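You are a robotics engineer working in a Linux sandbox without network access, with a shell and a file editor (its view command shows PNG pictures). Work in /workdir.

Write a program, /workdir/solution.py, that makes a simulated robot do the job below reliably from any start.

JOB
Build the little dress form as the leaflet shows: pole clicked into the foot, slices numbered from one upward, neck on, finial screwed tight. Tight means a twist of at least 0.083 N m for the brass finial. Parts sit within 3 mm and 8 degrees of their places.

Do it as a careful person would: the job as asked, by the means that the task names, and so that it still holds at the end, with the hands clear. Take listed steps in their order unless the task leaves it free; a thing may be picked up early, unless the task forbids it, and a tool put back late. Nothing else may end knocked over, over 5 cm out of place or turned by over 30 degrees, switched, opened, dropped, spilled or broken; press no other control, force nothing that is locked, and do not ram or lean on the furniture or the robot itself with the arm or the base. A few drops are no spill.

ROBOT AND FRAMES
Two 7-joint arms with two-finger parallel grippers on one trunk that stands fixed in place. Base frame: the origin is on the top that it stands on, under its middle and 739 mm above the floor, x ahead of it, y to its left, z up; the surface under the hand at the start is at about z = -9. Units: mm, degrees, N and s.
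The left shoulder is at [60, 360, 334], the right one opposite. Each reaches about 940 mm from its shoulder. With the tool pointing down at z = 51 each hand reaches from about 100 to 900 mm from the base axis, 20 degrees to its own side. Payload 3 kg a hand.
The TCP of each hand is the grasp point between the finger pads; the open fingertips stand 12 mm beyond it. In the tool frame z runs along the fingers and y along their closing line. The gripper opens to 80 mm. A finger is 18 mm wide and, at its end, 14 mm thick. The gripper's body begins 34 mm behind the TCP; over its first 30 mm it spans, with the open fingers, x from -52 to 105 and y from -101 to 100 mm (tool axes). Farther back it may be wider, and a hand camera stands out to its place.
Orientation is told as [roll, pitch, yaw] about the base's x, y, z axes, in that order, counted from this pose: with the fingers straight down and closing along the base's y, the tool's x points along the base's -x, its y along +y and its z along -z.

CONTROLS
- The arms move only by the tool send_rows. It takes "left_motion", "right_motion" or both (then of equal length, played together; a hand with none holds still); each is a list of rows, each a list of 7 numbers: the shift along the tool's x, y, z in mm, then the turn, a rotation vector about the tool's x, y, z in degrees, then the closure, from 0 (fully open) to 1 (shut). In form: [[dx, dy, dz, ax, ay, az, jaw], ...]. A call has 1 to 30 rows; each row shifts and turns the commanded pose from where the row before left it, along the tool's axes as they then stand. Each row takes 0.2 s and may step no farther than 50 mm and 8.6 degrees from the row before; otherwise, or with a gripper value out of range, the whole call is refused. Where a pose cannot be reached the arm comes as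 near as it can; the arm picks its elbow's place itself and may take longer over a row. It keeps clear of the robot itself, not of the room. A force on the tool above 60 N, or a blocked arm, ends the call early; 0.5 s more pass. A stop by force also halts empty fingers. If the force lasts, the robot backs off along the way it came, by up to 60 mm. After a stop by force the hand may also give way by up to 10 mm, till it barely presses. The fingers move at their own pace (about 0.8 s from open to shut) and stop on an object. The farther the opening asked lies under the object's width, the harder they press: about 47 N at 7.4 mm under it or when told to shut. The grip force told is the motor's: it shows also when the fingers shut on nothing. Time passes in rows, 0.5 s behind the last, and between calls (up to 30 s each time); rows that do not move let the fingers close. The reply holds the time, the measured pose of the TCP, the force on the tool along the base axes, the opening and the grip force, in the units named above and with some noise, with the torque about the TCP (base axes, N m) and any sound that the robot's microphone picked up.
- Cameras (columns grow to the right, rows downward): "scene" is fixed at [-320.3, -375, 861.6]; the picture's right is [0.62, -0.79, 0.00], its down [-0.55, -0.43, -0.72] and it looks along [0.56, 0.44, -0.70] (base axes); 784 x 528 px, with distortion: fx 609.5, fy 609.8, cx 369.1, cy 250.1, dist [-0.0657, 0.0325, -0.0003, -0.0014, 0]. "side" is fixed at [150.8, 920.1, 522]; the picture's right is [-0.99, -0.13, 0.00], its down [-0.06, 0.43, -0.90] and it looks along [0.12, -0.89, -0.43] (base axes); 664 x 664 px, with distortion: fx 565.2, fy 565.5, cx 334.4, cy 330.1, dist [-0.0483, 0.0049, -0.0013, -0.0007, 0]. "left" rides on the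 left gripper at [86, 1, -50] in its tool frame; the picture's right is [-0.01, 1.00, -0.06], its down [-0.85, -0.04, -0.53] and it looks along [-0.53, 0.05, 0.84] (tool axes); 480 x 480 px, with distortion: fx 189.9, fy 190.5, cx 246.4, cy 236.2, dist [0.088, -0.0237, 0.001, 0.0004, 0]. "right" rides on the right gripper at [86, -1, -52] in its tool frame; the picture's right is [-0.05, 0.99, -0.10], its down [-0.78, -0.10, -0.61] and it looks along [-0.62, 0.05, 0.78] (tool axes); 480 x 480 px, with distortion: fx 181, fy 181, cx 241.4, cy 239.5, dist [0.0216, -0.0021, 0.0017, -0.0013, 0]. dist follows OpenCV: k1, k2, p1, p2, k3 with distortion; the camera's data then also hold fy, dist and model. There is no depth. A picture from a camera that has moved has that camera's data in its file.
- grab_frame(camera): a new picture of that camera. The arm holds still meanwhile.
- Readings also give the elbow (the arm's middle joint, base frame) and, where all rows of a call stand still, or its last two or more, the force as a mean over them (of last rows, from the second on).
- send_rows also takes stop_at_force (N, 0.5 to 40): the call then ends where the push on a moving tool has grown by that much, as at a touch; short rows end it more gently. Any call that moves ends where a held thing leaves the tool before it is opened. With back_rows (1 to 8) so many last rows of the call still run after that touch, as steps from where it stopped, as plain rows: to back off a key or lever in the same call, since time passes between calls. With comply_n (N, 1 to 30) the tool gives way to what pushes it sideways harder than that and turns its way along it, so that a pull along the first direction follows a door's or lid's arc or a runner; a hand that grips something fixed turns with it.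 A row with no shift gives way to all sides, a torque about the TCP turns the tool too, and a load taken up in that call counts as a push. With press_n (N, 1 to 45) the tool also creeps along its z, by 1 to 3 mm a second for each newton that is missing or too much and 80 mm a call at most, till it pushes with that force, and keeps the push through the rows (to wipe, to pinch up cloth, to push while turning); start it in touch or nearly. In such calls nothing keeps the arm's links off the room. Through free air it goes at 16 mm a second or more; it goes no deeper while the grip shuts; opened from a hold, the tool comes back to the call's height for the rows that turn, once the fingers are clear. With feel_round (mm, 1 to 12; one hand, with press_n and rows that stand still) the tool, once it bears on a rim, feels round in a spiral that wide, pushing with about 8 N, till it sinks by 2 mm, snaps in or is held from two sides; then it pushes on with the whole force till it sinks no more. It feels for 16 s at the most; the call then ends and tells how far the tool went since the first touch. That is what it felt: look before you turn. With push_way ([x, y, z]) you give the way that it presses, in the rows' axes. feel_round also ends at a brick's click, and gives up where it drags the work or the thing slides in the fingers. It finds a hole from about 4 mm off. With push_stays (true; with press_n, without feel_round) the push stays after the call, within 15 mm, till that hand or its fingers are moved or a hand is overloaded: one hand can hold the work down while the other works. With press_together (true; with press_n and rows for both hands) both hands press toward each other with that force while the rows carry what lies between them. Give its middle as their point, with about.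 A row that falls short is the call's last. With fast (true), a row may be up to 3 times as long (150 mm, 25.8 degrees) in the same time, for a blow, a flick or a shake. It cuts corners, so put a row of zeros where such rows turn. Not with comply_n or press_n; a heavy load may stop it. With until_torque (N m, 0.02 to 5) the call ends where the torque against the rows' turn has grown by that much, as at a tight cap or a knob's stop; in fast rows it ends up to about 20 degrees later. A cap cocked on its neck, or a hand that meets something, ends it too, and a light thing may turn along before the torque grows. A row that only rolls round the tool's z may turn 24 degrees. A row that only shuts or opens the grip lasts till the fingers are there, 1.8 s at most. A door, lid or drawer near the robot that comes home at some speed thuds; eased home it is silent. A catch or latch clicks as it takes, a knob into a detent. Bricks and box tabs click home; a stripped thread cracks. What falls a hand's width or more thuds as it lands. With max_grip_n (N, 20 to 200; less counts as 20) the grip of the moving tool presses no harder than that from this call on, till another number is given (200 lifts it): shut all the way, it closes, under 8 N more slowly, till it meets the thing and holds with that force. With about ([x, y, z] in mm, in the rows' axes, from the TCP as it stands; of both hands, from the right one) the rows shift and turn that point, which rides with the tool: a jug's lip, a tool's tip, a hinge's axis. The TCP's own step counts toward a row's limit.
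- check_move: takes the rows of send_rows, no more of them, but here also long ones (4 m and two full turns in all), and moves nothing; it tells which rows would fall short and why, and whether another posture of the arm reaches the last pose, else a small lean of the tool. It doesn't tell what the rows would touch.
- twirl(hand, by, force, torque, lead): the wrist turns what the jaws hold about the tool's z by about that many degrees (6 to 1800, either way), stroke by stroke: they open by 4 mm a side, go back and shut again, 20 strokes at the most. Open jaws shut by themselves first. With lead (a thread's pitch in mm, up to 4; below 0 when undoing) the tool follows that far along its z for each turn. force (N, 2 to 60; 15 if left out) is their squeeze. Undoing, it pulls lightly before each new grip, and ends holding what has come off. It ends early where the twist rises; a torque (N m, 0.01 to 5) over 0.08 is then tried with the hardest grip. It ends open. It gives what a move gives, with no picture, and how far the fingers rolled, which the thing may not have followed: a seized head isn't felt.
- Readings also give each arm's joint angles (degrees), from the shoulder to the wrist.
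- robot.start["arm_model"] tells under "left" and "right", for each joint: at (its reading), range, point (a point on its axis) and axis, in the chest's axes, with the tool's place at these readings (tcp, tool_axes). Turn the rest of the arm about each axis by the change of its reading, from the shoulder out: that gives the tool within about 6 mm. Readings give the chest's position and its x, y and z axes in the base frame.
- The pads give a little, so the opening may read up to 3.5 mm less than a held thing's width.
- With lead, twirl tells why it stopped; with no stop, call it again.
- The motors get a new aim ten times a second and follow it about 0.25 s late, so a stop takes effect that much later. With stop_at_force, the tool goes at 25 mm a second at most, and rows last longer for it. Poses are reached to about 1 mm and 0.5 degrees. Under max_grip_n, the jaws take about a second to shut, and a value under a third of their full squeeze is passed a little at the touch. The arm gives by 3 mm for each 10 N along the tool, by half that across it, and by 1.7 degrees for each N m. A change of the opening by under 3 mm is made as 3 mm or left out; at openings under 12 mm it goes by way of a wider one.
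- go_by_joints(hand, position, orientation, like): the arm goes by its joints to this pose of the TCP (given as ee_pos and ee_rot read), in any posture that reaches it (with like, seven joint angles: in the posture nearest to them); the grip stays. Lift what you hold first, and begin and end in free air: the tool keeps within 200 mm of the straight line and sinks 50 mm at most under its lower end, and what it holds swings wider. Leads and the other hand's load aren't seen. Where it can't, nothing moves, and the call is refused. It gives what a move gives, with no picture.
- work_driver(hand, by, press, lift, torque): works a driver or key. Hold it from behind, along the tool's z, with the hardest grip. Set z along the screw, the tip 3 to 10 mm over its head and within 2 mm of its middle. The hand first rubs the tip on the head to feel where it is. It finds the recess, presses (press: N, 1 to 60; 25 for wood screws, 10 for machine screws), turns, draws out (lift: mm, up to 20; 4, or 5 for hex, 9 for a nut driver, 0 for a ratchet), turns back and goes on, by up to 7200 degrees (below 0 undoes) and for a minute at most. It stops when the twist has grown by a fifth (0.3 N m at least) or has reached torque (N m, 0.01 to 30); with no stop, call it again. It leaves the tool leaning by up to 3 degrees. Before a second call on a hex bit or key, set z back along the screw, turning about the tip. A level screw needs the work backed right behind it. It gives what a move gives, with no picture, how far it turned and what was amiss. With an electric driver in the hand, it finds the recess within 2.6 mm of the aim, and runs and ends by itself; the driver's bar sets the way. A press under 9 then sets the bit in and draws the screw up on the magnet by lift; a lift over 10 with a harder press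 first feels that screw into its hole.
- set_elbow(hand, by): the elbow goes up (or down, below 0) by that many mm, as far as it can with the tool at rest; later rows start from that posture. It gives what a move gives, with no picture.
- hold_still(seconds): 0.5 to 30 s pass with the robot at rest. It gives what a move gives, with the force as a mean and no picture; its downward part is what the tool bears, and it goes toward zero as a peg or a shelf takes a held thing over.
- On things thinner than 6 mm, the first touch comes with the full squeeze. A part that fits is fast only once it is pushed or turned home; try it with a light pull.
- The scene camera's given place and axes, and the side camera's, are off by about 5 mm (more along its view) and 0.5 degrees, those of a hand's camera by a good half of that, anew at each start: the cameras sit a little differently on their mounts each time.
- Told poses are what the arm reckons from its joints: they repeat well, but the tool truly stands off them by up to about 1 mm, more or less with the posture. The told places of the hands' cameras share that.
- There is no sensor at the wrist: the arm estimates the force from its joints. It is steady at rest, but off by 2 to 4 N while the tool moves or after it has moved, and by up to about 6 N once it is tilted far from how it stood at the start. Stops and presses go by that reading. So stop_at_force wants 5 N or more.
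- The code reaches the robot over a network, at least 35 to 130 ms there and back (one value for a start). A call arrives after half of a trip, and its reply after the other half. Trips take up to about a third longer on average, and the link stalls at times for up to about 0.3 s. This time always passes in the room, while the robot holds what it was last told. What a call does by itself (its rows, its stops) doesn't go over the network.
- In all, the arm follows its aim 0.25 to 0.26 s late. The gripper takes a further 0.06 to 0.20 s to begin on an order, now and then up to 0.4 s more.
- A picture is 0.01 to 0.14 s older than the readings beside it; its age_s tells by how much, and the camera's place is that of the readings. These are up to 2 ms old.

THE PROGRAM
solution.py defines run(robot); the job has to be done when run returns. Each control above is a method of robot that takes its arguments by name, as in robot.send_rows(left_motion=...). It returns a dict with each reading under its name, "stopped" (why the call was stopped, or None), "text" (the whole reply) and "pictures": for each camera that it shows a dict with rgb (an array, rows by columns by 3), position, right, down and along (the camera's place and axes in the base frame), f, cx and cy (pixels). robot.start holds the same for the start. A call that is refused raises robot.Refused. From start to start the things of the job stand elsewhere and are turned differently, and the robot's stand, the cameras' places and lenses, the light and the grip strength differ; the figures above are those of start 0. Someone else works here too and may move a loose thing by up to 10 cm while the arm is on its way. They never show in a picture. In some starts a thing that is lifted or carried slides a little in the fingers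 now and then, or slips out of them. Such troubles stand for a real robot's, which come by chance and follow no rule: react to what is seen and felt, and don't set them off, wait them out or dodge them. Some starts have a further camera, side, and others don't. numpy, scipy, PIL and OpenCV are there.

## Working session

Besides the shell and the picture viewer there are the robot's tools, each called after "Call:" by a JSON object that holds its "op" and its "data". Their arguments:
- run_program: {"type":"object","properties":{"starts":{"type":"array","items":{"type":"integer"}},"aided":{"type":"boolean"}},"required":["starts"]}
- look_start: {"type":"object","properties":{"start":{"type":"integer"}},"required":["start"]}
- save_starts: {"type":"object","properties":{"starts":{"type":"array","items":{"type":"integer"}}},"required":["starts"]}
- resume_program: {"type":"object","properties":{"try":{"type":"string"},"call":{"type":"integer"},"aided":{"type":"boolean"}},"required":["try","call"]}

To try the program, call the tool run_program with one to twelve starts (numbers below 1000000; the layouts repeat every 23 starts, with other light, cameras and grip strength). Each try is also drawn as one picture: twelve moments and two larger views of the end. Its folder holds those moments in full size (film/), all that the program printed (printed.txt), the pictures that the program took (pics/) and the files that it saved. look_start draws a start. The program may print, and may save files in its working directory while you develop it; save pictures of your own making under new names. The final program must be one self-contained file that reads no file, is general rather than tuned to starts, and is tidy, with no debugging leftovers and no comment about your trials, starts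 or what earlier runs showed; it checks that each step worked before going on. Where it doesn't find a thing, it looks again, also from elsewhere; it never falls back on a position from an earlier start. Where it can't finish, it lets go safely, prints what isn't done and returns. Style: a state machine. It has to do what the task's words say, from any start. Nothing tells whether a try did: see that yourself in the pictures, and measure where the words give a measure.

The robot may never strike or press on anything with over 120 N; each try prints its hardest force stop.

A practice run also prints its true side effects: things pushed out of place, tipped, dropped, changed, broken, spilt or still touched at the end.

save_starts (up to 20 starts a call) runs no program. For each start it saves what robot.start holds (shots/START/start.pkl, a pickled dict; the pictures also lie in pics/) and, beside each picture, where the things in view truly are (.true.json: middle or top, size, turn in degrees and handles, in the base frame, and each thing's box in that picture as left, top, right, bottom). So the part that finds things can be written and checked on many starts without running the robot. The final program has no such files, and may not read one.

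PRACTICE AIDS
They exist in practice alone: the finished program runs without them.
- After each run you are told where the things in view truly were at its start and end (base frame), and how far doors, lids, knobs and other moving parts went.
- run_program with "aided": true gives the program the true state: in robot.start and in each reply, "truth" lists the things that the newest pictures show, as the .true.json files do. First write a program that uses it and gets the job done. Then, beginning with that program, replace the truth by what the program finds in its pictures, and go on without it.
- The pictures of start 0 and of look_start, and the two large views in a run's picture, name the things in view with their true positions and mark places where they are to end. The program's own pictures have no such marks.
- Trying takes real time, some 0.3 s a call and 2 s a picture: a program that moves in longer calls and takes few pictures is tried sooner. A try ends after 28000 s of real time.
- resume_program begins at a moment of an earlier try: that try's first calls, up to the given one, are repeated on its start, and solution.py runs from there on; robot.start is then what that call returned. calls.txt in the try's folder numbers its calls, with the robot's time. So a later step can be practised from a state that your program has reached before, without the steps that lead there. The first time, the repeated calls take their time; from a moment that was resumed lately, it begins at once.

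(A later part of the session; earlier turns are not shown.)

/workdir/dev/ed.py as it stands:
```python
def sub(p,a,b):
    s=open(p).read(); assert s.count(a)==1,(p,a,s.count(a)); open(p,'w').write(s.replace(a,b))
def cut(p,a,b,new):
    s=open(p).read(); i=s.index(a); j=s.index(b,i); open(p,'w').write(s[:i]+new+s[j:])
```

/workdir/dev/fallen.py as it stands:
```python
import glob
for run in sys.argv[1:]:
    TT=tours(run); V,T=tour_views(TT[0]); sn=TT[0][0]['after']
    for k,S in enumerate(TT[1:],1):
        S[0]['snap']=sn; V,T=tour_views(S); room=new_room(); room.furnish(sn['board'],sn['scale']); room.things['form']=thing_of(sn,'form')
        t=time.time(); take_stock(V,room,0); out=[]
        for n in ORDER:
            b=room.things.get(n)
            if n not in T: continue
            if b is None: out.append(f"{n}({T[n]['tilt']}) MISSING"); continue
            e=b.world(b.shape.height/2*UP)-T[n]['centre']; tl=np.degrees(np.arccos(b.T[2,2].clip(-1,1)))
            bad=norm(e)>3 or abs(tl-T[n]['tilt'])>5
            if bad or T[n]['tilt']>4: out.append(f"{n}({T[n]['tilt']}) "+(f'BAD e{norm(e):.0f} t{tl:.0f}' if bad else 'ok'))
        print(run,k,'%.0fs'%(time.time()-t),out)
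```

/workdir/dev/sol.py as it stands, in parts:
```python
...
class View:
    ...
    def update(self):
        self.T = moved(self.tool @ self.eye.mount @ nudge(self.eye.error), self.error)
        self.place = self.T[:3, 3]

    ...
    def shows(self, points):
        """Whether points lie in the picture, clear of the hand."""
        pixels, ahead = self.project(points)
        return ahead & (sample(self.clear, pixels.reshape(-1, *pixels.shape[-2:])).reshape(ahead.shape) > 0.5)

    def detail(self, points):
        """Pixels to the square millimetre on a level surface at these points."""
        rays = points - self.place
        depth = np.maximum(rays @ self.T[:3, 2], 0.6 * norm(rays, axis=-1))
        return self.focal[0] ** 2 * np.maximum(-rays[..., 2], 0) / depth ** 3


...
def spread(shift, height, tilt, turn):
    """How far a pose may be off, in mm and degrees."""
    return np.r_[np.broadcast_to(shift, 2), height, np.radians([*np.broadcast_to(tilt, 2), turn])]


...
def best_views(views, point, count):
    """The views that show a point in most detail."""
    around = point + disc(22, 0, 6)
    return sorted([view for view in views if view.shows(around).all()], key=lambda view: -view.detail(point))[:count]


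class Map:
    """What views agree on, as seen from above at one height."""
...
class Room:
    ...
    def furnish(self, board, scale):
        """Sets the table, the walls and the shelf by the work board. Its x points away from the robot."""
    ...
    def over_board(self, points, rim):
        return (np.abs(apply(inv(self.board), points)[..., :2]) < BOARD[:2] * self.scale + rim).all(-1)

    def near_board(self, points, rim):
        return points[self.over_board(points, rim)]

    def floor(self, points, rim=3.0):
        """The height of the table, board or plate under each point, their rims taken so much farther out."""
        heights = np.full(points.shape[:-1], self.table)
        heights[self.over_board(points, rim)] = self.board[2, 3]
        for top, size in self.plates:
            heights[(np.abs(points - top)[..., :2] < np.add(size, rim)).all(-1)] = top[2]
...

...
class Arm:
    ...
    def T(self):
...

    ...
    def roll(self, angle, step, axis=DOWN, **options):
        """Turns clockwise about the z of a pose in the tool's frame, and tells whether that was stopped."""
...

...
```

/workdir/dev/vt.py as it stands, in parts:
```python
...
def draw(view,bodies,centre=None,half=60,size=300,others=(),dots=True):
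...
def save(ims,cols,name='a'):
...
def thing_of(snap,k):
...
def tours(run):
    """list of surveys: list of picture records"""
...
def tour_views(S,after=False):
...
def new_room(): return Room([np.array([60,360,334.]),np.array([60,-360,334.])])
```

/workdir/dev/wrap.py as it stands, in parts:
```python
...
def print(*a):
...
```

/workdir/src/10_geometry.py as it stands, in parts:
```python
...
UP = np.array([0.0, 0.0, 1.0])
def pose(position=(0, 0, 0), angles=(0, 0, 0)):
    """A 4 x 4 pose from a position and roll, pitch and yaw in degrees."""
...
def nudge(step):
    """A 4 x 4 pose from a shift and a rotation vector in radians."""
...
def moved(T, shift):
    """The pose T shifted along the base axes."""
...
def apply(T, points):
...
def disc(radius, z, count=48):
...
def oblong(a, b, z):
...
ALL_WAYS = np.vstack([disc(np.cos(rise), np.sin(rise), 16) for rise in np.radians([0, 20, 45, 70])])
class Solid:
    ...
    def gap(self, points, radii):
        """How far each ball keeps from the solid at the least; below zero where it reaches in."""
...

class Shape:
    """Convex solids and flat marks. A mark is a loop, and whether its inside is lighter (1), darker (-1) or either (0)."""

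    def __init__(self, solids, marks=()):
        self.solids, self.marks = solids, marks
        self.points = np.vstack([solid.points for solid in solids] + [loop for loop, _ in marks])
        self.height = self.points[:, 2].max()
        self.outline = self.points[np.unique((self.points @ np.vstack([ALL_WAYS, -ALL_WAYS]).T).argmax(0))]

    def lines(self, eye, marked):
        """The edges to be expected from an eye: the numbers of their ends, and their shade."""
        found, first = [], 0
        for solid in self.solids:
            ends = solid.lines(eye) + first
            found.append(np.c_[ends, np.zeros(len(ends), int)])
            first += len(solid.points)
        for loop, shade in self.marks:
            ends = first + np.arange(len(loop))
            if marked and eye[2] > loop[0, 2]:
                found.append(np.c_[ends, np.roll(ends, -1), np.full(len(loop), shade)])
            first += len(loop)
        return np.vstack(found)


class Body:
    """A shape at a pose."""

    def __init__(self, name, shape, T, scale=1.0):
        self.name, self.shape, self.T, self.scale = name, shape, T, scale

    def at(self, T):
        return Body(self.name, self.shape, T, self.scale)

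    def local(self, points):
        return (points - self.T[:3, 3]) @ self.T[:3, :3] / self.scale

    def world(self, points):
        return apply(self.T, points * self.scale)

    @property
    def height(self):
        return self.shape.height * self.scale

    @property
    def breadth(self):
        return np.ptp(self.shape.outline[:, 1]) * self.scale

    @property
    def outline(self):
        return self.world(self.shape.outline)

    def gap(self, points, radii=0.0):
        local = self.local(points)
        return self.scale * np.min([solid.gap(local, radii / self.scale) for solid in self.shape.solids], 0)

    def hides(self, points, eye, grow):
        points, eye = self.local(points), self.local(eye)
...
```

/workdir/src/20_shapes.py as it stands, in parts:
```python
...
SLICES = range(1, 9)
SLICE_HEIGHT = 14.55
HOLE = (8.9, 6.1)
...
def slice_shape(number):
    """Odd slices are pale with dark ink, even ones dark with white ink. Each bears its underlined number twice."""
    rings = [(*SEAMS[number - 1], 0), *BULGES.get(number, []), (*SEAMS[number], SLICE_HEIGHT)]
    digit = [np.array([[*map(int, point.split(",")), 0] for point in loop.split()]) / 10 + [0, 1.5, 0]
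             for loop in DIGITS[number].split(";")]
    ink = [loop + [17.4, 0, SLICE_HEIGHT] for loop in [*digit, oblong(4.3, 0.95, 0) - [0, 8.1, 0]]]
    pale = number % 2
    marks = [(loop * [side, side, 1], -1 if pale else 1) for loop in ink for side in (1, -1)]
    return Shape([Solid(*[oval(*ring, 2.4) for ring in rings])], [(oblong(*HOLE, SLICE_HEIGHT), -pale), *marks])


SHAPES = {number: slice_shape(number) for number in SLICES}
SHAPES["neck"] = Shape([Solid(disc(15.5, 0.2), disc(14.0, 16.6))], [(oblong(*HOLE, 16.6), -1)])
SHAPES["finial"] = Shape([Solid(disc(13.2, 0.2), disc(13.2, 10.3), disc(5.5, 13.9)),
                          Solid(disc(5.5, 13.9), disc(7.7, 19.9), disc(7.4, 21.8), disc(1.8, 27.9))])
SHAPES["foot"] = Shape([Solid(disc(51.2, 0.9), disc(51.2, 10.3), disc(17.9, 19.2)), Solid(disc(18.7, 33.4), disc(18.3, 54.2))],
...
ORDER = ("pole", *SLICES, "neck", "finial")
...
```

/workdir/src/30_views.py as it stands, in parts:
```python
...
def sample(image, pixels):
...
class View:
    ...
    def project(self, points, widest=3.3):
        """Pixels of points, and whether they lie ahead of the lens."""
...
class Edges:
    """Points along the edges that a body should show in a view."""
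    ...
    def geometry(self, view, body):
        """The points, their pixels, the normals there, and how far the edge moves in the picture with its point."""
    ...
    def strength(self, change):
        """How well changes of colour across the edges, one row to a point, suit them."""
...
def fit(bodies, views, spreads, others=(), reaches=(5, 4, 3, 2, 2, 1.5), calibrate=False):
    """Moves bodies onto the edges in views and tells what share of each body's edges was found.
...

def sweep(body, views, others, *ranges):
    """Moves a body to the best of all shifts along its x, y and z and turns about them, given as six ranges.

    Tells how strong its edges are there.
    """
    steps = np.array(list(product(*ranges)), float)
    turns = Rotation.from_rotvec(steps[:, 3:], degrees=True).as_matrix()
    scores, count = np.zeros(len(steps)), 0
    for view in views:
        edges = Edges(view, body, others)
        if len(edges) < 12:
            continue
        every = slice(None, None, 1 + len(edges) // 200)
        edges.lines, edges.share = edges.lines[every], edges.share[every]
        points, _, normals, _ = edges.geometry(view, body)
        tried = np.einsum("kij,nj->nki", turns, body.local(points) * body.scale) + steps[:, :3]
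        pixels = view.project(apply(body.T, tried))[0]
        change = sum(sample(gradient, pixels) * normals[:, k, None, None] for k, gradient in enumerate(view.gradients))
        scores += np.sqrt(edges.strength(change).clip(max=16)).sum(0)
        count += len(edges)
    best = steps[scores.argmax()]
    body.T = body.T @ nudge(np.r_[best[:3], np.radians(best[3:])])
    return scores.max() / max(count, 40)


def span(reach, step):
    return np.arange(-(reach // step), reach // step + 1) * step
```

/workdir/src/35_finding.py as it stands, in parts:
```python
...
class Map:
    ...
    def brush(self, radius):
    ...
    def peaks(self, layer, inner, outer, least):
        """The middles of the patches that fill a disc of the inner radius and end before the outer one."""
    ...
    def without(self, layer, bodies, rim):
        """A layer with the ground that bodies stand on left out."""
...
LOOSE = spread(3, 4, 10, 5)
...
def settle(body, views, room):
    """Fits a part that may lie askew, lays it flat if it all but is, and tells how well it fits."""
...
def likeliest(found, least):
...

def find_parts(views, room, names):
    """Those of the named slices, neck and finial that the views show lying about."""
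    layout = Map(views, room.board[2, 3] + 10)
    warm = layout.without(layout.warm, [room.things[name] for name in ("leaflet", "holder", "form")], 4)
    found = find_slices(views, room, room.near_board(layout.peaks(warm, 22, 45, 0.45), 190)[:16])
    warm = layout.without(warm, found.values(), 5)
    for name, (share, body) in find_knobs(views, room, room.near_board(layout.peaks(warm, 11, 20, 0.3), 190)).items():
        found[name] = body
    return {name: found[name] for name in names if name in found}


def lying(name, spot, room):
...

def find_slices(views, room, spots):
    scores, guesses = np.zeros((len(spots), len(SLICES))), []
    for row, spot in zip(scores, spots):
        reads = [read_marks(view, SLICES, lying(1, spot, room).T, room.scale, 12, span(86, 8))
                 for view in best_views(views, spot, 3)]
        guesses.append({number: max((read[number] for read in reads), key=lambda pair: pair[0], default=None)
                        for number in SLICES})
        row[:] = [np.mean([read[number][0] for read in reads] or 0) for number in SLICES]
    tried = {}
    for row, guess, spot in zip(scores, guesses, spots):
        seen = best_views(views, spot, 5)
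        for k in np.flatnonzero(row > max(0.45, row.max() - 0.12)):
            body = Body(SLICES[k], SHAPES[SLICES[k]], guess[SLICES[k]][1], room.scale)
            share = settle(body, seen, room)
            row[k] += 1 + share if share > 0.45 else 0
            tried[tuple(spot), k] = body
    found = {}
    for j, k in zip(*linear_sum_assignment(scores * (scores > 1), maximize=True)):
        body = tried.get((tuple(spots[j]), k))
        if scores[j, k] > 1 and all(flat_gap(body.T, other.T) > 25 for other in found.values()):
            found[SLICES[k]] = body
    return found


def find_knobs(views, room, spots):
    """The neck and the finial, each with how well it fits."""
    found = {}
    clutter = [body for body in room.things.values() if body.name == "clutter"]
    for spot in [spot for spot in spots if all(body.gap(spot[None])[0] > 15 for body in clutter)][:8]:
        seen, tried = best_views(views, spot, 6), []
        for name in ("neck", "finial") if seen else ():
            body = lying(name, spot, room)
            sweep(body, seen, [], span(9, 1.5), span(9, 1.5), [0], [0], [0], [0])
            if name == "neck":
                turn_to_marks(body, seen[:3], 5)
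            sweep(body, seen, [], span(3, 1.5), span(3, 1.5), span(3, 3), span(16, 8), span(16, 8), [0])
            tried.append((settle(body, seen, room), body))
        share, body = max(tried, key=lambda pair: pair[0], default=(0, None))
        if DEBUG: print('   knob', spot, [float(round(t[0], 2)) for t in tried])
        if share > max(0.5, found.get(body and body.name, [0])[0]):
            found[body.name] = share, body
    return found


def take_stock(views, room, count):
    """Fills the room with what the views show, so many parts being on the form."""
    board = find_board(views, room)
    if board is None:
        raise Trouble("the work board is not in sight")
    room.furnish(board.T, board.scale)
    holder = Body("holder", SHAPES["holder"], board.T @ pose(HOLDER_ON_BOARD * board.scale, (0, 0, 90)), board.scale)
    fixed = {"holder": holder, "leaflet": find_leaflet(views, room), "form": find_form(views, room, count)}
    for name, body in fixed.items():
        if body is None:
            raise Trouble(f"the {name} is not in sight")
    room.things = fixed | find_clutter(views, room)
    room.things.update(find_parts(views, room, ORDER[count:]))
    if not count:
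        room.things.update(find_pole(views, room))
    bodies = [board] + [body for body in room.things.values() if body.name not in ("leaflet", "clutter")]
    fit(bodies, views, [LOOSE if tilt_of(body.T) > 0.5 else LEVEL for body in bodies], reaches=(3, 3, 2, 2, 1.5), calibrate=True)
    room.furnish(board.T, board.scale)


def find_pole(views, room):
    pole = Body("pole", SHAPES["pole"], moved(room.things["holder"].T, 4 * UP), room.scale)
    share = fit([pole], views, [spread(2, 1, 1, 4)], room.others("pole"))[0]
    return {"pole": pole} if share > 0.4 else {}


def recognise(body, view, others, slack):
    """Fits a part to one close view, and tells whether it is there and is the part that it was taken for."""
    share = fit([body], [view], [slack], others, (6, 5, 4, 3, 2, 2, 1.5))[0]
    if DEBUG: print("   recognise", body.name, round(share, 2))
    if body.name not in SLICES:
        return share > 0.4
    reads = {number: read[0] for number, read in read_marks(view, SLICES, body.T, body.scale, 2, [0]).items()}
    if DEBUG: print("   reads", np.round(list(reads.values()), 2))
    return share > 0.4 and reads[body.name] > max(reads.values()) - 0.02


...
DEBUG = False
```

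```bash
cd /workdir && ./py <<'E'
ims=[]
for run in ('035_start0','035_start3','035_start6','035_start8'):
    TT=tours(run); S=TT[1]; V,T=tour_views(S)
    c=np.array(T['pole']['centre'],float)
    for v in best_views(V,c,2): ims.append(draw(v,[],c,90,252))
    m=Map(V,c[2]+3); i=int((c[1]+680)/2.5); 
    ims.append((np.stack([m.warm,m.dark,m.blue],-1)*255).astype('u1')[i-126:i+126][::-1,::-1].copy())
save(ims,3)
E
```

```text
(no output)
```

View /workdir/pics/a.png

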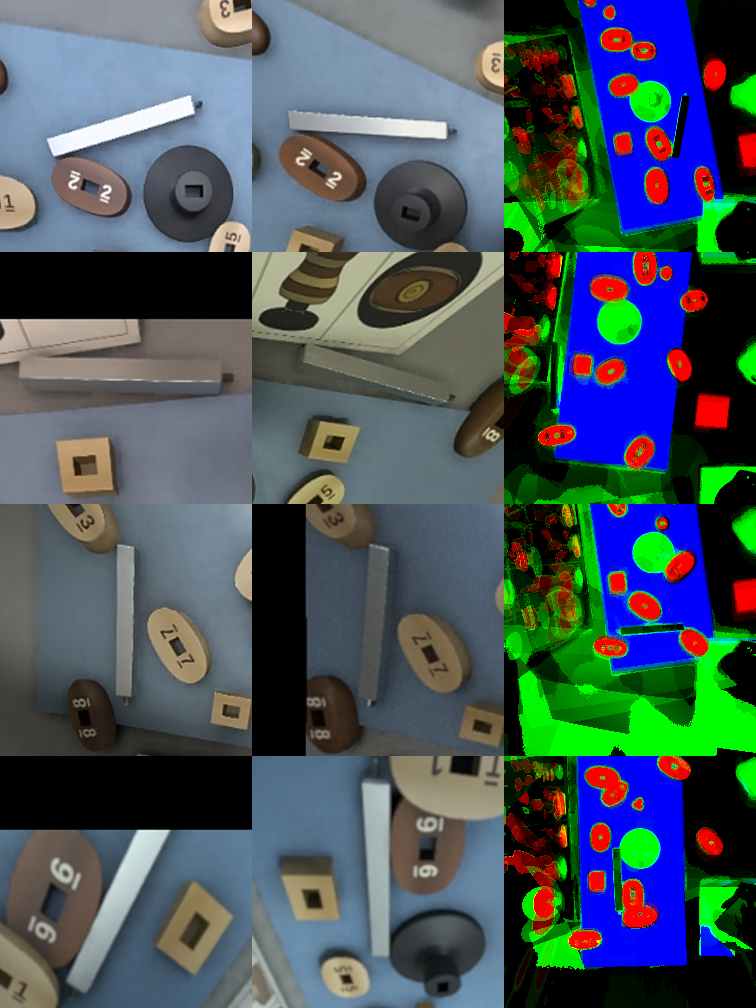

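```bash
cd /workdir && cp -r src dev/keep/src_w5 && python3 - <<'E'
exec(open('dev/ed.py').read())
G='src/10_geometry.py'
cut(G,'class Shape:','class Body:','''class Shape:
    """Convex solids and flat marks. A mark is a loop, and whether its inside is lighter (1), darker (-1) or either (0).

    Marks face upward, but for the underside's, which is the mouth of a hole.
    """

    def __init__(self, solids, marks=(), underside=None):
        self.solids, self.marks = solids, marks
        self.loops = [(*mark, 1) for mark in marks] + [(underside, 0, -1)] * (underside is not None)
        self.points = np.vstack([solid.points for solid in solids] + [loop for loop, _, _ in self.loops])
        self.height = self.points[:, 2].max()
        self.outline = self.points[np.unique((self.points @ np.vstack([ALL_WAYS, -ALL_WAYS]).T).argmax(0))]

    def lines(self, eye, marked):
        """The edges to be expected from an eye: the numbers of their ends, and their shade."""
        found, first = [], 0
        for solid in self.solids:
            ends = solid.lines(eye) + first
            found.append(np.c_[ends, np.zeros(len(ends), int)])
            first += len(solid.points)
        for loop, shade, facing in self.loops:
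            ends = first + np.arange(len(loop))
            if marked and facing * (eye[2] - loop[0, 2]) > 0:
                found.append(np.c_[ends, np.roll(ends, -1), np.full(len(loop), shade)])
            first += len(loop)
        return np.vstack(found)


''')
sub(G,'''    @property
    def breadth(self):''','''    @property
    def middle(self):
        return self.world(self.shape.height / 2 * UP)

    @property
    def upright(self):
        return self.T[2, 2] > 0.7

    @property
    def breadth(self):''')
S='src/20_shapes.py'
sub(S,'''[(oblong(*HOLE, SLICE_HEIGHT), -pale), *marks])''','''[(oblong(*HOLE, SLICE_HEIGHT), -pale), *marks],
                 oblong(*HOLE, 0))''')
sub(S,'[(oblong(*HOLE, 16.6), -1)])','[(oblong(*HOLE, 16.6), -1)], oblong(*HOLE, 0.2))')
sub(S,'disc(1.8, 27.9))])','disc(1.8, 27.9))], underside=disc(2.8, 0.2, 16))')
V='src/30_views.py'
cut(V,'def sweep(','def span(','''def sweep(body, views, others, *ranges, frame=None):
    """Moves a body to the best of all shifts along x, y and z and turns about them, given as six ranges.

    The axes are its own, or those of a frame. Tells how strong its edges are there.
    """
    frame = body.T if frame is None else frame
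    steps = np.array(list(product(*ranges)), float)
    turns = Rotation.from_rotvec(steps[:, 3:], degrees=True).as_matrix()
    scores, count = np.zeros(len(steps)), 0
    for view in views:
        edges = Edges(view, body, others)
        if len(edges) < 12:
            continue
        every = slice(None, None, 1 + len(edges) // 200)
        edges.lines, edges.share = edges.lines[every], edges.share[every]
        points, _, normals, _ = edges.geometry(view, body)
        tried = np.einsum("kij,nj->nki", turns, apply(inv(frame), points)) + steps[:, :3]
        pixels = view.project(apply(frame, tried))[0]
        change = sum(sample(gradient, pixels) * normals[:, k, None, None] for k, gradient in enumerate(view.gradients))
        scores += np.sqrt(edges.strength(change).clip(max=16)).sum(0)
        count += len(edges)
    best = steps[scores.argmax()]
    body.T = frame @ nudge(np.r_[best[:3], np.radians(best[3:])]) @ inv(frame) @ body.T
    return scores.max() / max(count, 40)


''')
F='src/35_finding.py'
sub(F,'def take_stock(','''def resting(name, spot, angles, room):
    """A part so turned, with its middle over a spot and its lowest point on the floor."""
    body = Body(name, SHAPES[name], pose(angles=angles), room.scale)
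    return body.at(moved(body.T, [*(spot - body.middle)[:2], room.floor(spot[None], rim=10)[0] - body.outline[:, 2].min()]))


def tumbles(name):
    """The roll, pitch and yaw with which a fallen slice, neck or finial may come to rest."""
    leans = {"neck": [(0, 0), (180, 0), (95, 0), (0, 95)], "finial": [(0, 0), (0, 116)]}.get(
        name, [(0, 0), (22, 0), (0, 18), (180, 0), (202, 0), (180, 18)])
    return [(*lean, yaw) for lean in leans for yaw in range(0, 360 if sum(lean) % 180 else 180, 15)]


def find_fallen(guesses, views, room):
    """Fits the best of many guesses at how a part lies at one spot, and gives it with how well it fits."""
    seen = best_views(views, guesses[0].middle, 6)
    others = [body for body in room.others(guesses[0].name) if body.gap(guesses[0].middle[None])[0] < 90]
    scores = [sweep(body, seen[:4], others, span(12, 2), span(12, 2), [0], [0], [0], [0], frame=pose(body.middle))
              for body in guesses]
    found = []
    for body in [guesses[k] for k in np.argsort(scores)[-6:]]:
        lean = min(6, 400 / body.height)
        sweep(body, seen[:4], others, span(2, 2), span(2, 2), span(6, 3), *[span(2 * lean, lean)] * 2, span(lean, lean),
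              frame=pose(body.middle))
        found.append((fit([body], seen, [LOOSE], others, (4, 3, 3, 2, 2, 1.5))[0], body))
    if DEBUG: print("   fallen", body.name, body.middle, [(round(float(s), 2), round(np.degrees(np.arccos(b.T[2, 2])))) for s, b in found])
    return max(found, key=lambda pair: pair[0])


def take_stock(''')
E
cat > dev/fallen1.py <<'E'
rng=np.random.default_rng(0)
for run in sys.argv[1:]:
    TT=tours(run); V,T=tour_views(TT[0]); sn=TT[0][0]['after']
    for k,S in enumerate(TT[1:],1):
        if k==2: continue
        S[0]['snap']=sn; V,T=tour_views(S); room=new_room(); room.furnish(sn['board'],sn['scale']); room.things['form']=thing_of(sn,'form')
        take_stock(V,room,0)
        for n in ORDER[1:]:
            if n not in T or (T[n]['tilt']<10 and n in SLICES): continue
            t=time.time(); spot=np.array(T[n]['centre'])+rng.uniform(-7,7,3)
            s,b=find_fallen([resting(n,spot,a,room) for a in tumbles(n)],V,room)
            e=b.middle-T[n]['centre']; tl=np.degrees(np.arccos(b.T[2,2].clip(-1,1)))
            print(run,k,n,T[n]['tilt'],'share %.2f e %.1f tilt %.0f'%(s,norm(e),tl),'%.0fs'%(time.time()-t),'BAD'*bool(norm(e)>3 or abs(tl-T[n]['tilt'])>6))
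E
(./py 035_start0 035_start6 < dev/fallen1.py & sleep 1; ./py 035_start3 035_start8 < dev/fallen1.py; wait)
```

```text
035_start0 1 neck 0 share 0.95 e 0.3 tilt 1 2s 
035_start0 1 finial 116 share 0.87 e 0.6 tilt 117 1s 
035_start0 3 3 180 share 0.93 e 1.6 tilt 179 3s 
035_start0 3 6 18 share 0.88 e 0.8 tilt 18 4s 
035_start0 3 neck 180 share 0.97 e 0.5 tilt 178 1s 
035_start0 3 finial 116 share 0.65 e 5.4 tilt 148 1s BAD
035_start6 1 1 14 share 0.87 e 0.8 tilt 14 4s 
035_start6 1 neck 0 share 0.94 e 0.7 tilt 1 2s 
035_start6 1 finial 116 share 0.88 e 0.6 tilt 113 2s 
035_start6 3 1 14 share 0.89 e 0.8 tilt 14 4s 
035_start6 3 7 15 share 0.58 e 1.4 tilt 155 3s BAD
035_start6 3 neck 0 share 0.95 e 0.6 tilt 0 2s 
035_start6 3 finial 116 share 0.84 e 0.7 tilt 118 1s 
035_start3 1 neck 0 share 0.96 e 1.4 tilt 1 2s 
035_start3 1 finial 0 share 0.86 e 1.4 tilt 1 1s 
035_start3 3 1 180 share 0.75 e 1.2 tilt 180 3s 
035_start3 3 2 24 share 0.87 e 1.2 tilt 25 4s 
035_start3 3 3 163 share 0.80 e 1.1 tilt 163 4s 
035_start3 3 4 26 share 0.56 e 1.8 tilt 150 4s BAD
035_start3 3 5 180 share 0.95 e 1.6 tilt 179 4s 
035_start3 3 neck 0 share 0.97 e 1.5 tilt 1 2s 
035_start3 3 finial 0 share 0.60 e 1.5 tilt 1 2s 
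035_start8 1 1 22 share 0.94 e 1.0 tilt 22 3s 
035_start8 1 2 180 share 1.00 e 2.7 tilt 178 3s 
035_start8 1 4 22 share 0.63 e 7.2 tilt 171 3s BAD
035_start8 1 neck 0 share 0.49 e 11.2 tilt 83 2s BAD
035_start8 1 finial 116 share 0.76 e 0.8 tilt 114 2s 
035_start8 3 1 22 share 0.85 e 1.2 tilt 22 2s 
035_start8 3 2 180 share 0.96 e 1.0 tilt 178 3s 
035_start8 3 4 21 share 0.66 e 2.9 tilt 156 4s BAD
035_start8 3 neck 0 share 0.62 e 1.0 tilt 0 2s 
035_start8 3 finial 116 share 0.73 e 0.5 tilt 114 1s 
```

```bash
cd /workdir && python3 - <<'E'
exec(open('dev/ed.py').read())
V='src/30_views.py'
sub(V,'*ranges, frame=None):','*ranges, frame=None, marked=True):')
sub(V,'''        edges = Edges(view, body, others)
        if len(edges) < 12:
            continue
        every''','''        edges = Edges(view, body, others, marked)
        if len(edges) < 12:
            continue
        every''')
F='src/35_finding.py'
cut(F,'    scores = [sweep(body, seen[:4], others, span(12, 2)','    if DEBUG: print("   fallen"','''    guesses = sorted(guesses, key=lambda body: -sweep(body, seen[:4], others, span(12, 2), span(12, 2), *[[0]] * 4,
                                                      frame=pose(body.middle), marked=False))
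    found = []
    for upright in (True, False):
        for body in [body for body in guesses if body.upright == upright][:5]:
            for step in (3, 1.5):
                turn = step * min(2.5, 130 / body.height)
                sweep(body, seen[:4], others, span(step, step), span(step, step), span(2 * step, step), span(2 * turn, turn),
                      span(2 * turn, turn), span(turn, turn), frame=pose(body.middle), marked=step < 2)
            found.append((fit([body], seen, [LOOSE], others, (3, 3, 3, 2, 2, 1.5))[0], body))
''')
E
(./py 035_start0 035_start6 < dev/fallen1.py & sleep 1; ./py 035_start3 035_start8 < dev/fallen1.py; wait) | awk '{print $1,$2,$3,$4,$6,$8,$10,$11,$12}' | sed 's/035_start//' | paste - - -
```

```text
0 1 neck 0 0.93 0.2 1 3s 	0 1 finial 116 0.64 6.2 150 3s BAD	0 3 3 180 0.93 1.6 179 6s 
0 3 6 18 0.88 0.8 18 6s 	0 3 neck 180 0.96 0.6 177 2s 	0 3 finial 116 0.68 6.8 148 3s BAD
6 1 1 14 0.87 0.8 14 6s 	6 1 neck 0 0.95 0.8 1 3s 	6 1 finial 116 0.89 0.6 113 4s 
6 3 1 14 0.89 0.8 14 6s 	6 3 7 15 0.90 0.4 14 6s 	6 3 neck 0 0.93 0.6 0 3s 
6 3 finial 116 0.86 0.7 118 3s 	3 1 neck 0 0.96 1.4 1 4s 	3 1 finial 0 0.87 1.4 2 3s 
3 3 1 180 0.75 1.2 180 7s 	3 3 2 24 0.87 1.2 25 7s 	3 3 3 163 0.79 1.1 163 6s 
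3 3 4 26 0.85 1.5 26 6s 	3 3 5 180 0.95 1.6 179 6s 	3 3 neck 0 0.97 1.5 1 4s 
3 3 finial 0 0.60 1.3 0 4s 	8 1 1 22 0.95 1.0 22 6s 	8 1 2 180 1.00 2.2 178 6s 
8 1 4 22 0.71 1.3 21 6s 	8 1 neck 0 0.62 0.9 2 3s 	8 1 finial 116 0.74 0.8 114 3s 
8 3 1 22 0.85 1.2 22 4s 	8 3 2 180 0.99 1.4 177 6s 	8 3 4 21 0.75 0.5 22 5s 
8 3 neck 0 0.61 0.9 1 3s 	8 3 finial 116 0.74 0.4 114 3s 	
```

```bash
cd /workdir && ./py <<'E'
run='035_start0'; TT=tours(run); sn=TT[0][0]['after']; S=TT[1]
S[0]['snap']=sn; V,T=tour_views(S); room=new_room(); room.furnish(sn['board'],sn['scale']); room.things['form']=thing_of(sn,'form')
take_stock(V,room,0); n='finial'; spot=np.array(T[n]['centre'])+[4,4,0]
seen=best_views(V,spot,6); others=[]
for a in tumbles(n)[11:]:
    b=resting(n,spot,a,room); s=sweep(b,seen[:4],[],span(12,2),span(12,2),*[[0]]*4,frame=pose(b.middle),marked=False); e=norm(b.middle-T[n]['centre'])
    b6=resting(n,spot,a,room); s6=sweep(b6,seen,[],span(12,2),span(12,2),*[[0]]*4,frame=pose(b6.middle),marked=False)
    sh=fit([b],seen,[LOOSE],[],(3,3,3,2,2,1.5))[0]
    print(a,'%.2f %.2f e %.1f -> %.2f e %.1f tilt %.0f'%(s,s6,e,sh,norm(b.middle-T[n]['centre']),np.degrees(np.arccos(b.T[2,2]))))
E
```

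```text
(0, 0, 165) 3.32 3.38 e 5.5 -> 0.44 e 7.6 tilt 6
(0, 116, 0) 3.18 3.16 e 8.9 -> 0.41 e 8.8 tilt 121
(0, 116, 15) 3.16 3.17 e 8.9 -> 0.38 e 8.5 tilt 119
(0, 116, 30) 3.23 3.32 e 8.3 -> 0.46 e 8.3 tilt 120
(0, 116, 45) 3.18 3.35 e 6.0 -> 0.48 e 7.8 tilt 120
(0, 116, 60) 3.19 3.37 e 6.0 -> 0.51 e 5.6 tilt 127
(0, 116, 75) 3.32 3.51 e 4.0 -> 0.61 e 3.1 tilt 116
(0, 116, 90) 3.49 3.64 e 2.0 -> 0.87 e 0.6 tilt 117
(0, 116, 105) 3.63 3.74 e 0.3 -> 0.88 e 0.5 tilt 117
(0, 116, 120) 3.51 3.64 e 0.3 -> 0.84 e 0.4 tilt 116
(0, 116, 135) 3.18 3.36 e 2.8 -> 0.79 e 0.1 tilt 116
(0, 116, 150) 3.09 3.24 e 4.5 -> 0.50 e 4.4 tilt 127
(0, 116, 165) 2.93 3.08 e 5.7 -> 0.42 e 5.2 tilt 125
(0, 116, 180) 2.86 2.93 e 8.9 -> 0.48 e 9.9 tilt 112
(0, 116, 195) 2.81 2.89 e 11.3 -> 0.50 e 10.9 tilt 114
(0, 116, 210) 2.85 2.89 e 6.3 -> 0.34 e 7.0 tilt 118
(0, 116, 225) 2.95 3.05 e 6.0 -> 0.42 e 6.8 tilt 113
(0, 116, 240) 3.05 3.12 e 6.0 -> 0.44 e 6.5 tilt 117
(0, 116, 255) 3.04 3.09 e 6.0 -> 0.38 e 6.9 tilt 117
(0, 116, 270) 2.92 3.04 e 6.3 -> 0.33 e 6.8 tilt 112
(0, 116, 285) 2.83 2.94 e 7.2 -> 0.34 e 6.7 tilt 113
(0, 116, 300) 2.78 2.88 e 7.2 -> 0.35 e 7.3 tilt 116
(0, 116, 315) 2.80 2.86 e 7.2 -> 0.38 e 7.5 tilt 121
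(0, 116, 330) 3.01 3.04 e 10.0 -> 0.41 e 9.3 tilt 119
(0, 116, 345) 3.12 3.11 e 10.0 -> 0.40 e 8.8 tilt 117
```

```bash
cd /workdir && python3 - <<'E'
exec(open('dev/ed.py').read())
F='src/35_finding.py'
cut(F,'            for step in (3, 1.5):','    if DEBUG: print("   fallen"','''            found.append((fit([body], seen, [LOOSE], others, (4, 3, 3, 2, 2, 1.5))[0], body.at(body.T)))
            turn = min(5, 300 / body.height)
            sweep(body, seen[:4], others, span(2, 2), span(2, 2), span(6, 3), span(2 * turn, turn), span(2 * turn, turn),
                  span(turn, turn), frame=pose(body.middle))
            found.append((fit([body], seen, [LOOSE], others, (3, 3, 2, 2, 1.5))[0], body))
''')
sub(F,'[(round(float(s), 2), round(np.degrees(np.arccos(b.T[2, 2])))) for s, b in found]','[round(max([float(s) for s, b in found if b.upright == u] or [0]), 2) for u in (1, 0)]')
E
sed -i 's/^rng=/sol.DEBUG=True; rng=/' dev/fallen1.py
(./py 035_start0 035_start6 < dev/fallen1.py >/tmp/a & sleep 1; ./py 035_start3 035_start8 < dev/fallen1.py >/tmp/b; wait); cat /tmp/a /tmp/b | grep -v knob | sed 's/.*fallen.*\] \[/[/' | paste - - | awk '{print $3,$4,$5,$6,$1,$2,$10,$12,$13,$14}' | sed 's/035_start//' | paste - - -; grep knob /tmp/a | head -20
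```

```text
0 1 neck 0 [0.94, 0.74] 0.2 1 3s 	0 1 finial 116 [0.46, 0.88] 0.6 117 2s 	0 3 3 180 [0.34, 0.93] 1.6 179 4s 
0 3 6 18 [0.88, 0.48] 0.7 18 5s 	0 3 neck 180 [0.81, 0.96] 0.6 177 2s 	0 3 finial 116 [0.56, 0.8] 0.7 117 2s 
6 1 1 14 [0.87, 0.61] 0.8 14 5s 	6 1 neck 0 [0.94, 0.75] 0.8 1 3s 	6 1 finial 116 [0.46, 0.89] 0.7 113 3s 
6 3 1 14 [0.89, 0.64] 0.8 14 5s 	6 3 7 15 [0.91, 0.57] 0.4 14 5s 	6 3 neck 0 [0.94, 0.71] 0.6 0 3s 
6 3 finial 116 [0.47, 0.84] 0.7 118 2s 	3 1 neck 0 [0.96, 0.54] 1.4 1 3s 	3 1 finial 0 [0.87, 0.53] 1.4 1 2s 
3 3 1 180 [0.36, 0.75] 1.2 180 5s 	3 3 2 24 [0.87, 0.6] 1.2 24 5s 	3 3 3 163 [0.24, 0.79] 1.1 163 5s 
3 3 4 26 [0.85, 0.55] 1.5 26 4s 	3 3 5 180 [0.39, 0.95] 1.6 179 5s 	3 3 neck 0 [0.98, 0.7] 1.5 1 3s 
3 3 finial 0 [0.61, 0.41] 1.3 0 3s 	8 1 1 22 [0.95, 0.46] 1.0 22 4s 	8 1 2 180 [0.31, 0.96] 0.9 179 4s 
8 1 4 22 [0.73, 0.64] 1.2 22 4s 	8 1 neck 0 [0.61, 0.56] 0.9 2 3s 	8 1 finial 116 [0.43, 0.75] 0.8 114 3s 
8 3 1 22 [0.86, 0.58] 1.2 22 3s 	8 3 2 180 [0.34, 0.99] 4.6 170 5s BAD	8 3 4 21 [0.76, 0.61] 0.5 22 5s 
8 3 neck 0 [0.62, 0.41] 0.9 1 3s 	8 3 finial 116 [0.47, 0.72] 0.5 114 3s 	
   knob [395.   210.     6.67] [0.42, 0.49]
   knob [445.   242.5    6.67] [0.95, 0.48]
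   knob [282.5  427.5    6.67] [0.33, 0.35]
   knob [257.5  495.     6.67] [0.33, 0.38]
   knob [  60.   -110.      6.67] [0.14, 0.2]
   knob [  50.   -160.      6.67] [0.19, 0.26]
   knob [395.   210.     6.36] [0.47, 0.51]
   knob [167.5   87.5    6.36] [0.28, 0.26]
   knob [187.5   40.     6.36] [0.29, 0.22]
   knob [295.   110.     6.36] [0.4, 0.47]
   knob [282.5  432.5    6.36] [0.28, 0.28]
   knob [322.5  122.5    6.36] [0.41, 0.43]
   knob [257.5  495.     6.36] [0.32, 0.31]
   knob [  60.   -112.5     6.36] [0.17, 0.19]
   knob [245.   180.     6.28] [0.41, 0.42]
   knob [262.5   30.     6.28] [0.93, 0.59]
   knob [267.5  425.     6.28] [0.42, 0.39]
   knob [237.5  487.5    6.28] [0.34, 0.35]
   knob [  72.5  -130.      6.28] [0.16, 0.17]
   knob [  65.   -177.5     6.28] [0.18, 0.16]
```

```bash
cd /workdir && python3 - <<'E'
exec(open('dev/ed.py').read())
F='src/35_finding.py'
cut(F,'def find_parts(','def find_slices(','''def resting(name, spot, room, angles=(0, 0, 0)):
    """A part so turned, with its middle over a spot and its lowest point on the floor."""
    body = Body(name, SHAPES[name], pose(angles=angles), room.scale)
    return body.at(moved(body.T, [*(spot - body.middle)[:2], room.floor(spot[None], rim=10)[0] - body.outline[:, 2].min()]))


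''')
sub(F,'lying(1, spot, room)','resting(1, spot, room)')
sub(F,'def find_slices(views, room, spots):\n','def find_slices(views, room, spots):\n    """The slices that lie face up at these spots, told apart by their numbers."""\n')
sub(F,'1 + share if share > 0.45 else 0','1 + share if share > 0.6 else 0')
cut(F,'def find_knobs(','def tumbles(','')
cut(F,'def tumbles(','def take_stock(','''def tumbled(name, spot, room):
    """A slice, the neck or the finial in all the ways that it may have come to rest at a spot."""
    leans = {"neck": [(0, 0), (180, 0), (95, 0), (0, 95)], "finial": [(0, 0), (0, 116)]}.get(
        name, [(0, 0), (22, 0), (0, 18), (180, 0), (202, 0), (180, 18)])
    return [resting(name, spot, room, (*lean, yaw)) for lean in leans for yaw in range(0, 360 if sum(lean) % 180 else 180, 15)]


def best_guess(guesses, views, room):
    """Fits the most promising of many guesses at how a part lies at one spot, and gives the best with how well it fits."""
    seen = best_views(views, guesses[0].middle, 6)
    others = [body for body in room.others(guesses[0].name) if body.gap(guesses[0].middle[None])[0] < 90]
    guesses = sorted(guesses, key=lambda body: -sweep(body, seen[:4], others, span(12, 2), span(12, 2), *[[0]] * 4,
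                                                      frame=pose(body.middle), marked=False))
    found = []
    for upright in (True, False):
        for body in [body for body in guesses if body.upright == upright][:4]:
            found.append((fit([body], seen, [LOOSE], others, (4, 3, 3, 2, 2, 1.5))[0], body.at(body.T)))
            turn = min(5, 300 / body.height)
            sweep(body, seen[:4], others, span(2, 2), span(2, 2), span(6, 3), span(2 * turn, turn), span(2 * turn, turn),
                  span(turn, turn), frame=pose(body.middle))
            found.append((fit([body], seen, [LOOSE], others, (3, 3, 2, 2, 1.5))[0], body))
    share, body = max(found, key=lambda pair: pair[0])
    if DEBUG: print("   guess", body.name, body.middle, [round(max([float(s) for s, b in found if b.upright == u] or [0]), 2) for u in (1, 0)])
    if body.upright:
        settle(body, seen, room)
    return share, body


def find_tumbled(views, room, names, spots):
    """Those of the named parts that lie at these spots, any way up."""
    shares, found = dict.fromkeys(names, 0.58), {}
    for spot in spots:
        tried = [best_guess(tumbled(name, spot, room), views, room) for name in names if shares[name] < 0.75]
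        for share, body in sorted(tried, key=lambda pair: pair[0])[-1:]:
            if share > shares[body.name]:
                shares[body.name], found[body.name] = share, body
    return found


def add_parts(views, room, names):
    """Adds to the room those of the named slices, neck and finial that the views show lying about."""
    layout = Map(views, room.board[2, 3] + 10)

    def spots(bodies, *size):
        return room.near_board(layout.peaks(layout.without(layout.warm, bodies, 5), *size), 190)

    large = spots([room.things[name] for name in ("leaflet", "holder", "form")], 22, 45, 0.45)
    room.things |= {name: body for name, body in find_slices(views, room, large[:16]).items() if name in names}
    for group, size in ((SLICES, (22, 45, 0.45)), (("neck", "finial"), (11, 20, 0.3))):
        missing = [name for name in group if name in names and name not in room.things]
        room.things |= find_tumbled(views, room, missing, spots(room.things.values(), *size)[:6])


def bars(views, room):
    """The spots and headings at which two long edges run side by side, as far apart as the pole is wide."""
    layout = Map([], room.board[2, 3] + 9)
    grain, total = np.zeros(layout.points.shape[:2], complex), 0.15
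    for view in views:
        weight = view.detail(layout.points) * view.shows(layout.points)
        top = sample(view.smooth, view.project(layout.points)[0])
        slopes = (cv2.Sobel(top, -1, 1, 0) + 1j * cv2.Sobel(top, -1, 0, 1)) ** 2
        grain += weight * slopes.sum(-1) / (np.abs(slopes).sum(-1) + 1500)
        total += weight
    grain = layout.without(grain / total, room.things.values(), 3)
    headings, scores = np.arange(0, 180, 3), []
    x, y = np.meshgrid(*[span(80, layout.STEP)] * 2)
    for way in np.exp(-1j * np.radians(headings)):
        along = (x + 1j * y) * way
        lines = [np.exp(-(along.imag - side * room.scale) ** 2 / 4) * (np.abs(along.real) < 76) for side in (8.4, -8.4)]
        scores.append(np.minimum(*[cv2.filter2D(-(grain * way ** 2).real, -1, line / line.sum()) for line in lines]))
    best = np.max(scores, 0) * room.over_board(layout.points, 190)
    tops = np.argwhere((best > 0.15) & (best == cv2.dilate(best, layout.brush(25))))
    return [(layout.points[j, k], headings[np.argmax([score[j, k] for score in scores])])
            for j, k in sorted(tops, key=lambda top: -best[tuple(top)])]


def find_pole(views, room):
    """The pole, standing in its holder or fallen over."""
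    pole = Body("pole", SHAPES["pole"], moved(room.things["holder"].T, 4 * UP), room.scale)
    found = [(fit([pole], views, [spread(2, 1, 1, 4)], room.others("pole"))[0], pole.at(pole.T))]
    if found[0][0] < 0.7:
        pole.T = moved(room.things["holder"].T, 4 * UP)
        sweep(pole, views, room.others("pole"), span(2, 2), span(2, 2), range(0, 20, 4), span(12, 0.8), span(12, 0.8), [0])
        found.append((fit([pole], views, [LOOSE], room.others("pole"), (3, 3, 2, 2, 1.5))[0], pole))
    for spot, heading in bars(views, room)[:4] if likeliest(found, 0.6) is None else ():
        guesses = [resting("pole", spot + apply(pose(angles=(0, 0, heading)), np.array([shift, 0, 0])), room, (roll, 0, heading + end))
                   for shift, roll, end in product(span(20, 20), 90 + span(12, 4), (90, -90))]
        found.append(best_guess(guesses, views, room))
    if DEBUG: print("   pole", [round(float(share), 2) for share, _ in found])
    return likeliest(found, 0.45)


''')
sub(F,'''    room.things.update(find_parts(views, room, ORDER[count:]))
    if not count:
        room.things.update(find_pole(views, room))
''','''    add_parts(views, room, ORDER[count:])
    if not count and (pole := find_pole(views, room)):
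        room.things["pole"] = pole
''')
s=open(F).read(); i=s.rindex('def find_pole('); j=s.index('def recognise(',i); open(F,'w').write(s[:i]+s[j:])
E
sed -i 's/^import glob/sol.DEBUG=True/' dev/fallen.py
(./py 035_start0 035_start3 < dev/fallen.py >/tmp/a & sleep 1;./py 035_start6 035_start8 < dev/fallen.py >/tmp/b; wait); cat /tmp/a /tmp/b | grep -v guess
```

```text
Traceback (most recent call last):
  File "/tmp/t_5198.py", line 9, in <module>
    t=time.time(); take_stock(V,room,0); out=[]
                   ~~~~~~~~~~^^^^^^^^^^
  File "/workdir/dev/sol.py", line 851, in take_stock
    if not count and (pole := find_pole(views, room)):
                              ~~~~~~~~~^^^^^^^^^^^^^
  File "/workdir/dev/sol.py", line 828, in find_pole
    sweep(pole, views, room.others("pole"), span(2, 2), span(2, 2), range(0, 20, 4), span(12, 0.8), span(12, 0.8), [0])
    ~~~~~^^^^^^^^^^^^^^^^^^^^^^^^^^^^^^^^^^^^^^^^^^^^^^^^^^^^^^^^^^^^^^^^^^^^^^^^^^^^^^^^^^^^^^^^^^^^^^^^^^^^^^^^^^^^^^
  File "/workdir/dev/sol.py", line 518, in sweep
    change = sum(sample(gradient, pixels) * normals[:, k, None, None] for k, gradient in enumerate(view.gradients))
  File "/workdir/dev/sol.py", line 518, in <genexpr>
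    change = sum(sample(gradient, pixels) * normals[:, k, None, None] for k, gradient in enumerate(view.gradients))
                 ~~~~~~^^^^^^^^^^^^^^^^^^
  File "/workdir/dev/sol.py", line 312, in sample
    return cv2.remap(image, pixels.astype(np.float32), None, cv2.INTER_LINEAR, borderMode=cv2.BORDER_REPLICATE)
           ~~~~~~~~~^^^^^^^^^^^^^^^^^^^^^^^^^^^^^^^^^^^^^^^^^^^^^^^^^^^^^^^^^^^^^^^^^^^^^^^^^^^^^^^^^^^^^^^^^^^
cv2.error: OpenCV(4.12.0) /io/opencv/modules/imgproc/src/imgwarp.cpp:1713: error: (-215:Assertion failed) dst.cols < SHRT_MAX && dst.rows < SHRT_MAX && src.cols < SHRT_MAX && src.rows < SHRT_MAX in function 'remap'

Traceback (most recent call last):
  File "/tmp/t_5206.py", line 9, in <module>
    t=time.time(); take_stock(V,room,0); out=[]
                   ~~~~~~~~~~^^^^^^^^^^
  File "/workdir/dev/sol.py", line 851, in take_stock
    if not count and (pole := find_pole(views, room)):
                              ~~~~~~~~~^^^^^^^^^^^^^
  File "/workdir/dev/sol.py", line 828, in find_pole
    sweep(pole, views, room.others("pole"), span(2, 2), span(2, 2), range(0, 20, 4), span(12, 0.8), span(12, 0.8), [0])
    ~~~~~^^^^^^^^^^^^^^^^^^^^^^^^^^^^^^^^^^^^^^^^^^^^^^^^^^^^^^^^^^^^^^^^^^^^^^^^^^^^^^^^^^^^^^^^^^^^^^^^^^^^^^^^^^^^^^
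  File "/workdir/dev/sol.py", line 518, in sweep
    change = sum(sample(gradient, pixels) * normals[:, k, None, None] for k, gradient in enumerate(view.gradients))
  File "/workdir/dev/sol.py", line 518, in <genexpr>
    change = sum(sample(gradient, pixels) * normals[:, k, None, None] for k, gradient in enumerate(view.gradients))
                 ~~~~~~^^^^^^^^^^^^^^^^^^
  File "/workdir/dev/sol.py", line 312, in sample
    return cv2.remap(image, pixels.astype(np.float32), None, cv2.INTER_LINEAR, borderMode=cv2.BORDER_REPLICATE)
           ~~~~~~~~~^^^^^^^^^^^^^^^^^^^^^^^^^^^^^^^^^^^^^^^^^^^^^^^^^^^^^^^^^^^^^^^^^^^^^^^^^^^^^^^^^^^^^^^^^^^
cv2.error: OpenCV(4.12.0) /io/opencv/modules/imgproc/src/imgwarp.cpp:1713: error: (-215:Assertion failed) dst.cols < SHRT_MAX && dst.rows < SHRT_MAX && src.cols < SHRT_MAX && src.rows < SHRT_MAX in function 'remap'
```

```bash
cd /workdir && sed -i 's/room.others("pole"), span(2, 2), span(2, 2), range(0, 20, 4)/room.others("pole"), [0], [0], range(0, 20, 4)/' src/35_finding.py
(./py 035_start0 035_start3 < dev/fallen.py >/tmp/a & sleep 1;./py 035_start6 035_start8 < dev/fallen.py >/tmp/b; wait); cat /tmp/a /tmp/b | grep -v guess; sed -n 1,50p runs/032_start7/log.txt | grep -v knob | cut -c1-170
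```

```text
   pole [0.13, 0.17, 0.76, 0.71, 0.52, 0.41]
035_start0 1 20s ['pole(90) ok', 'finial(116) ok']
   pole [0.17, 0.12, 0.84, 0.61, 0.4, 0.61]
035_start0 2 59s ['pole(90) ok', '3(180) ok', '4(0) MISSING', '6(24) ok', 'neck(180) BAD e429 t90', 'finial(116) ok']
   pole [0.17, 0.15, 0.88, 0.42, 0.67, 0.47]
035_start0 3 47s ['pole(90) ok', '3(180) ok', '5(8) ok', '6(18) ok', 'neck(180) BAD e430 t95', 'finial(116) ok']
   pole [0.14, 0.18, 0.66, 0.52, 0.53, 0.49]
035_start3 1 27s ['pole(90) ok', '4(7) ok']
   pole [0.15, 0.15, 0.62, 0.69, 0.68, 0.55]
035_start3 2 44s ['pole(90) BAD e11 t90', '1(180) ok', '3(164) ok', '4(7) ok']
   pole [0.15, 0.13, 0.69, 0.46, 0.42, 0.41]
035_start3 3 145s ['pole(90) BAD e11 t89', '1(180) BAD e55 t155', '2(24) MISSING', '3(163) BAD e118 t180', '4(26) MISSING', '5(180) ok', 'finial(0) BAD e372 t114']
   pole [0.17, 0.19, 0.8, 0.46, 0.65, 0.39]
035_start6 1 24s ['pole(90) ok', '1(14) ok', 'finial(116) ok']
   pole [0.16, 0.18, 0.84, 0.47, 0.52, 0.6]
035_start6 2 25s ['pole(90) BAD e10 t90', '1(14) ok', '7(15) ok', 'finial(116) ok']
   pole [0.15, 0.19, 0.8, 0.35, 0.43, 0.72]
035_start6 3 26s ['pole(90) ok', '1(14) ok', '7(15) ok', 'finial(116) ok']
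   pole [0.13, 0.11, 0.45, 0.54, 0.44, 0.55]
035_start8 1 47s ['pole(90) BAD e108 t90', '1(22) BAD e382 t0', '2(180) BAD e382 t158', '4(22) ok', 'neck(0) MISSING', 'finial(116) ok']
   pole [0.16, 0.17, 0.51, 0.46, 0.47, 0.8]
035_start8 2 61s ['pole(90) ok', '1(22) BAD e249 t0', '2(180) BAD e248 t158', '4(21) BAD e3 t158', 'finial(116) ok']
   pole [0.15, 0.16, 0.55, 0.43, 0.77, 0.48]
035_start8 3 61s ['pole(90) ok', '1(22) BAD e249 t0', '2(180) BAD e248 t158', '4(21) ok', 'finial(116) ok']
survey pole call 0 pic 0 t 0.0
   eyes [array([-1.48, -0.59, -0.91]), array([0.91, 1.92, 2.24])] scale 1.065 cpu 12 {2: 7, 3: 7, 8: 7}
fetch pole call 27 pic 10 t 43.2
   recognise pole 0.88
   ! 35 send_rows ['stopped in row 2 (right hand): the held thing left the tool; the commanded pose is now the']
   held right [   0.25   -0.25 -150.92] [-0.2 -0.1  0.1] w 0.0 tool [428.  -97.3 214.5] [ 0.1  0.2 83.1]
FETCH: the pole did not come up
recover pole call 35 pic 11 t 67.1
   recognise pole 0.56
fetch pole call 39 pic 12 t 71.8
   recognise pole 0.36
FETCH: the pole is not where it was
recover pole call 43 pic 13 t 78.3
   recognise pole 0.34
survey pole call 47 pic 14 t 82.5
   eyes [array([-1.39, -0.53, -0.85]), array([0.94, 2.02, 2.35])] scale 1.065 cpu 13 {2: 7, 3: 7, 8: 6}
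fetch pole call 70 pic 24 t 119.8
   recognise pole 0.48
   load 1 0.5 [  -0.34   -0.06 -147.1 ]
   load 2 0.75 [   0.7    -0.5  -149.73]
   held left [   0.7    -0.5  -149.73] [  0.1   4.7 178.9] w 12.0 tool [428.2 -96.3 214. ] [  0.    1.7 -95. ]
line_up pole call 80 pic 26 t 148.0
   load 1 0.73 [   4.39   -0.36 -149.31]
   load 2 0.75 [   6.08   -0.38 -149.16]
   held left [   6.08   -0.38 -149.16] [  0.1   6.5 179.3] w 12.0 tool [297.3  38.9 216.6] [   0.3    6.3 -168.9]
   hover off [ 0.27  0.12 12.37] form [307.74  40.82  -2.36] 10.2 
lower pole call 83 pic 27 t 152.9
   ! 85 send_rows ['heard: snap', 'stopped in row 10 (left hand): the force on the tool changed by as much as was asked; the ']
   lowered 20.3 [0. 0.] off [-0.25  0.02]
click pole call 85 pic 27 t 156.5
inspect pole call 86 pic 27 t 157.3
   mounted pole 0.67 [-0.05 -0.3  -0.7 ]
fetch 1 call 89 pic 28 t 160.2
   recognise 1 0.96
```

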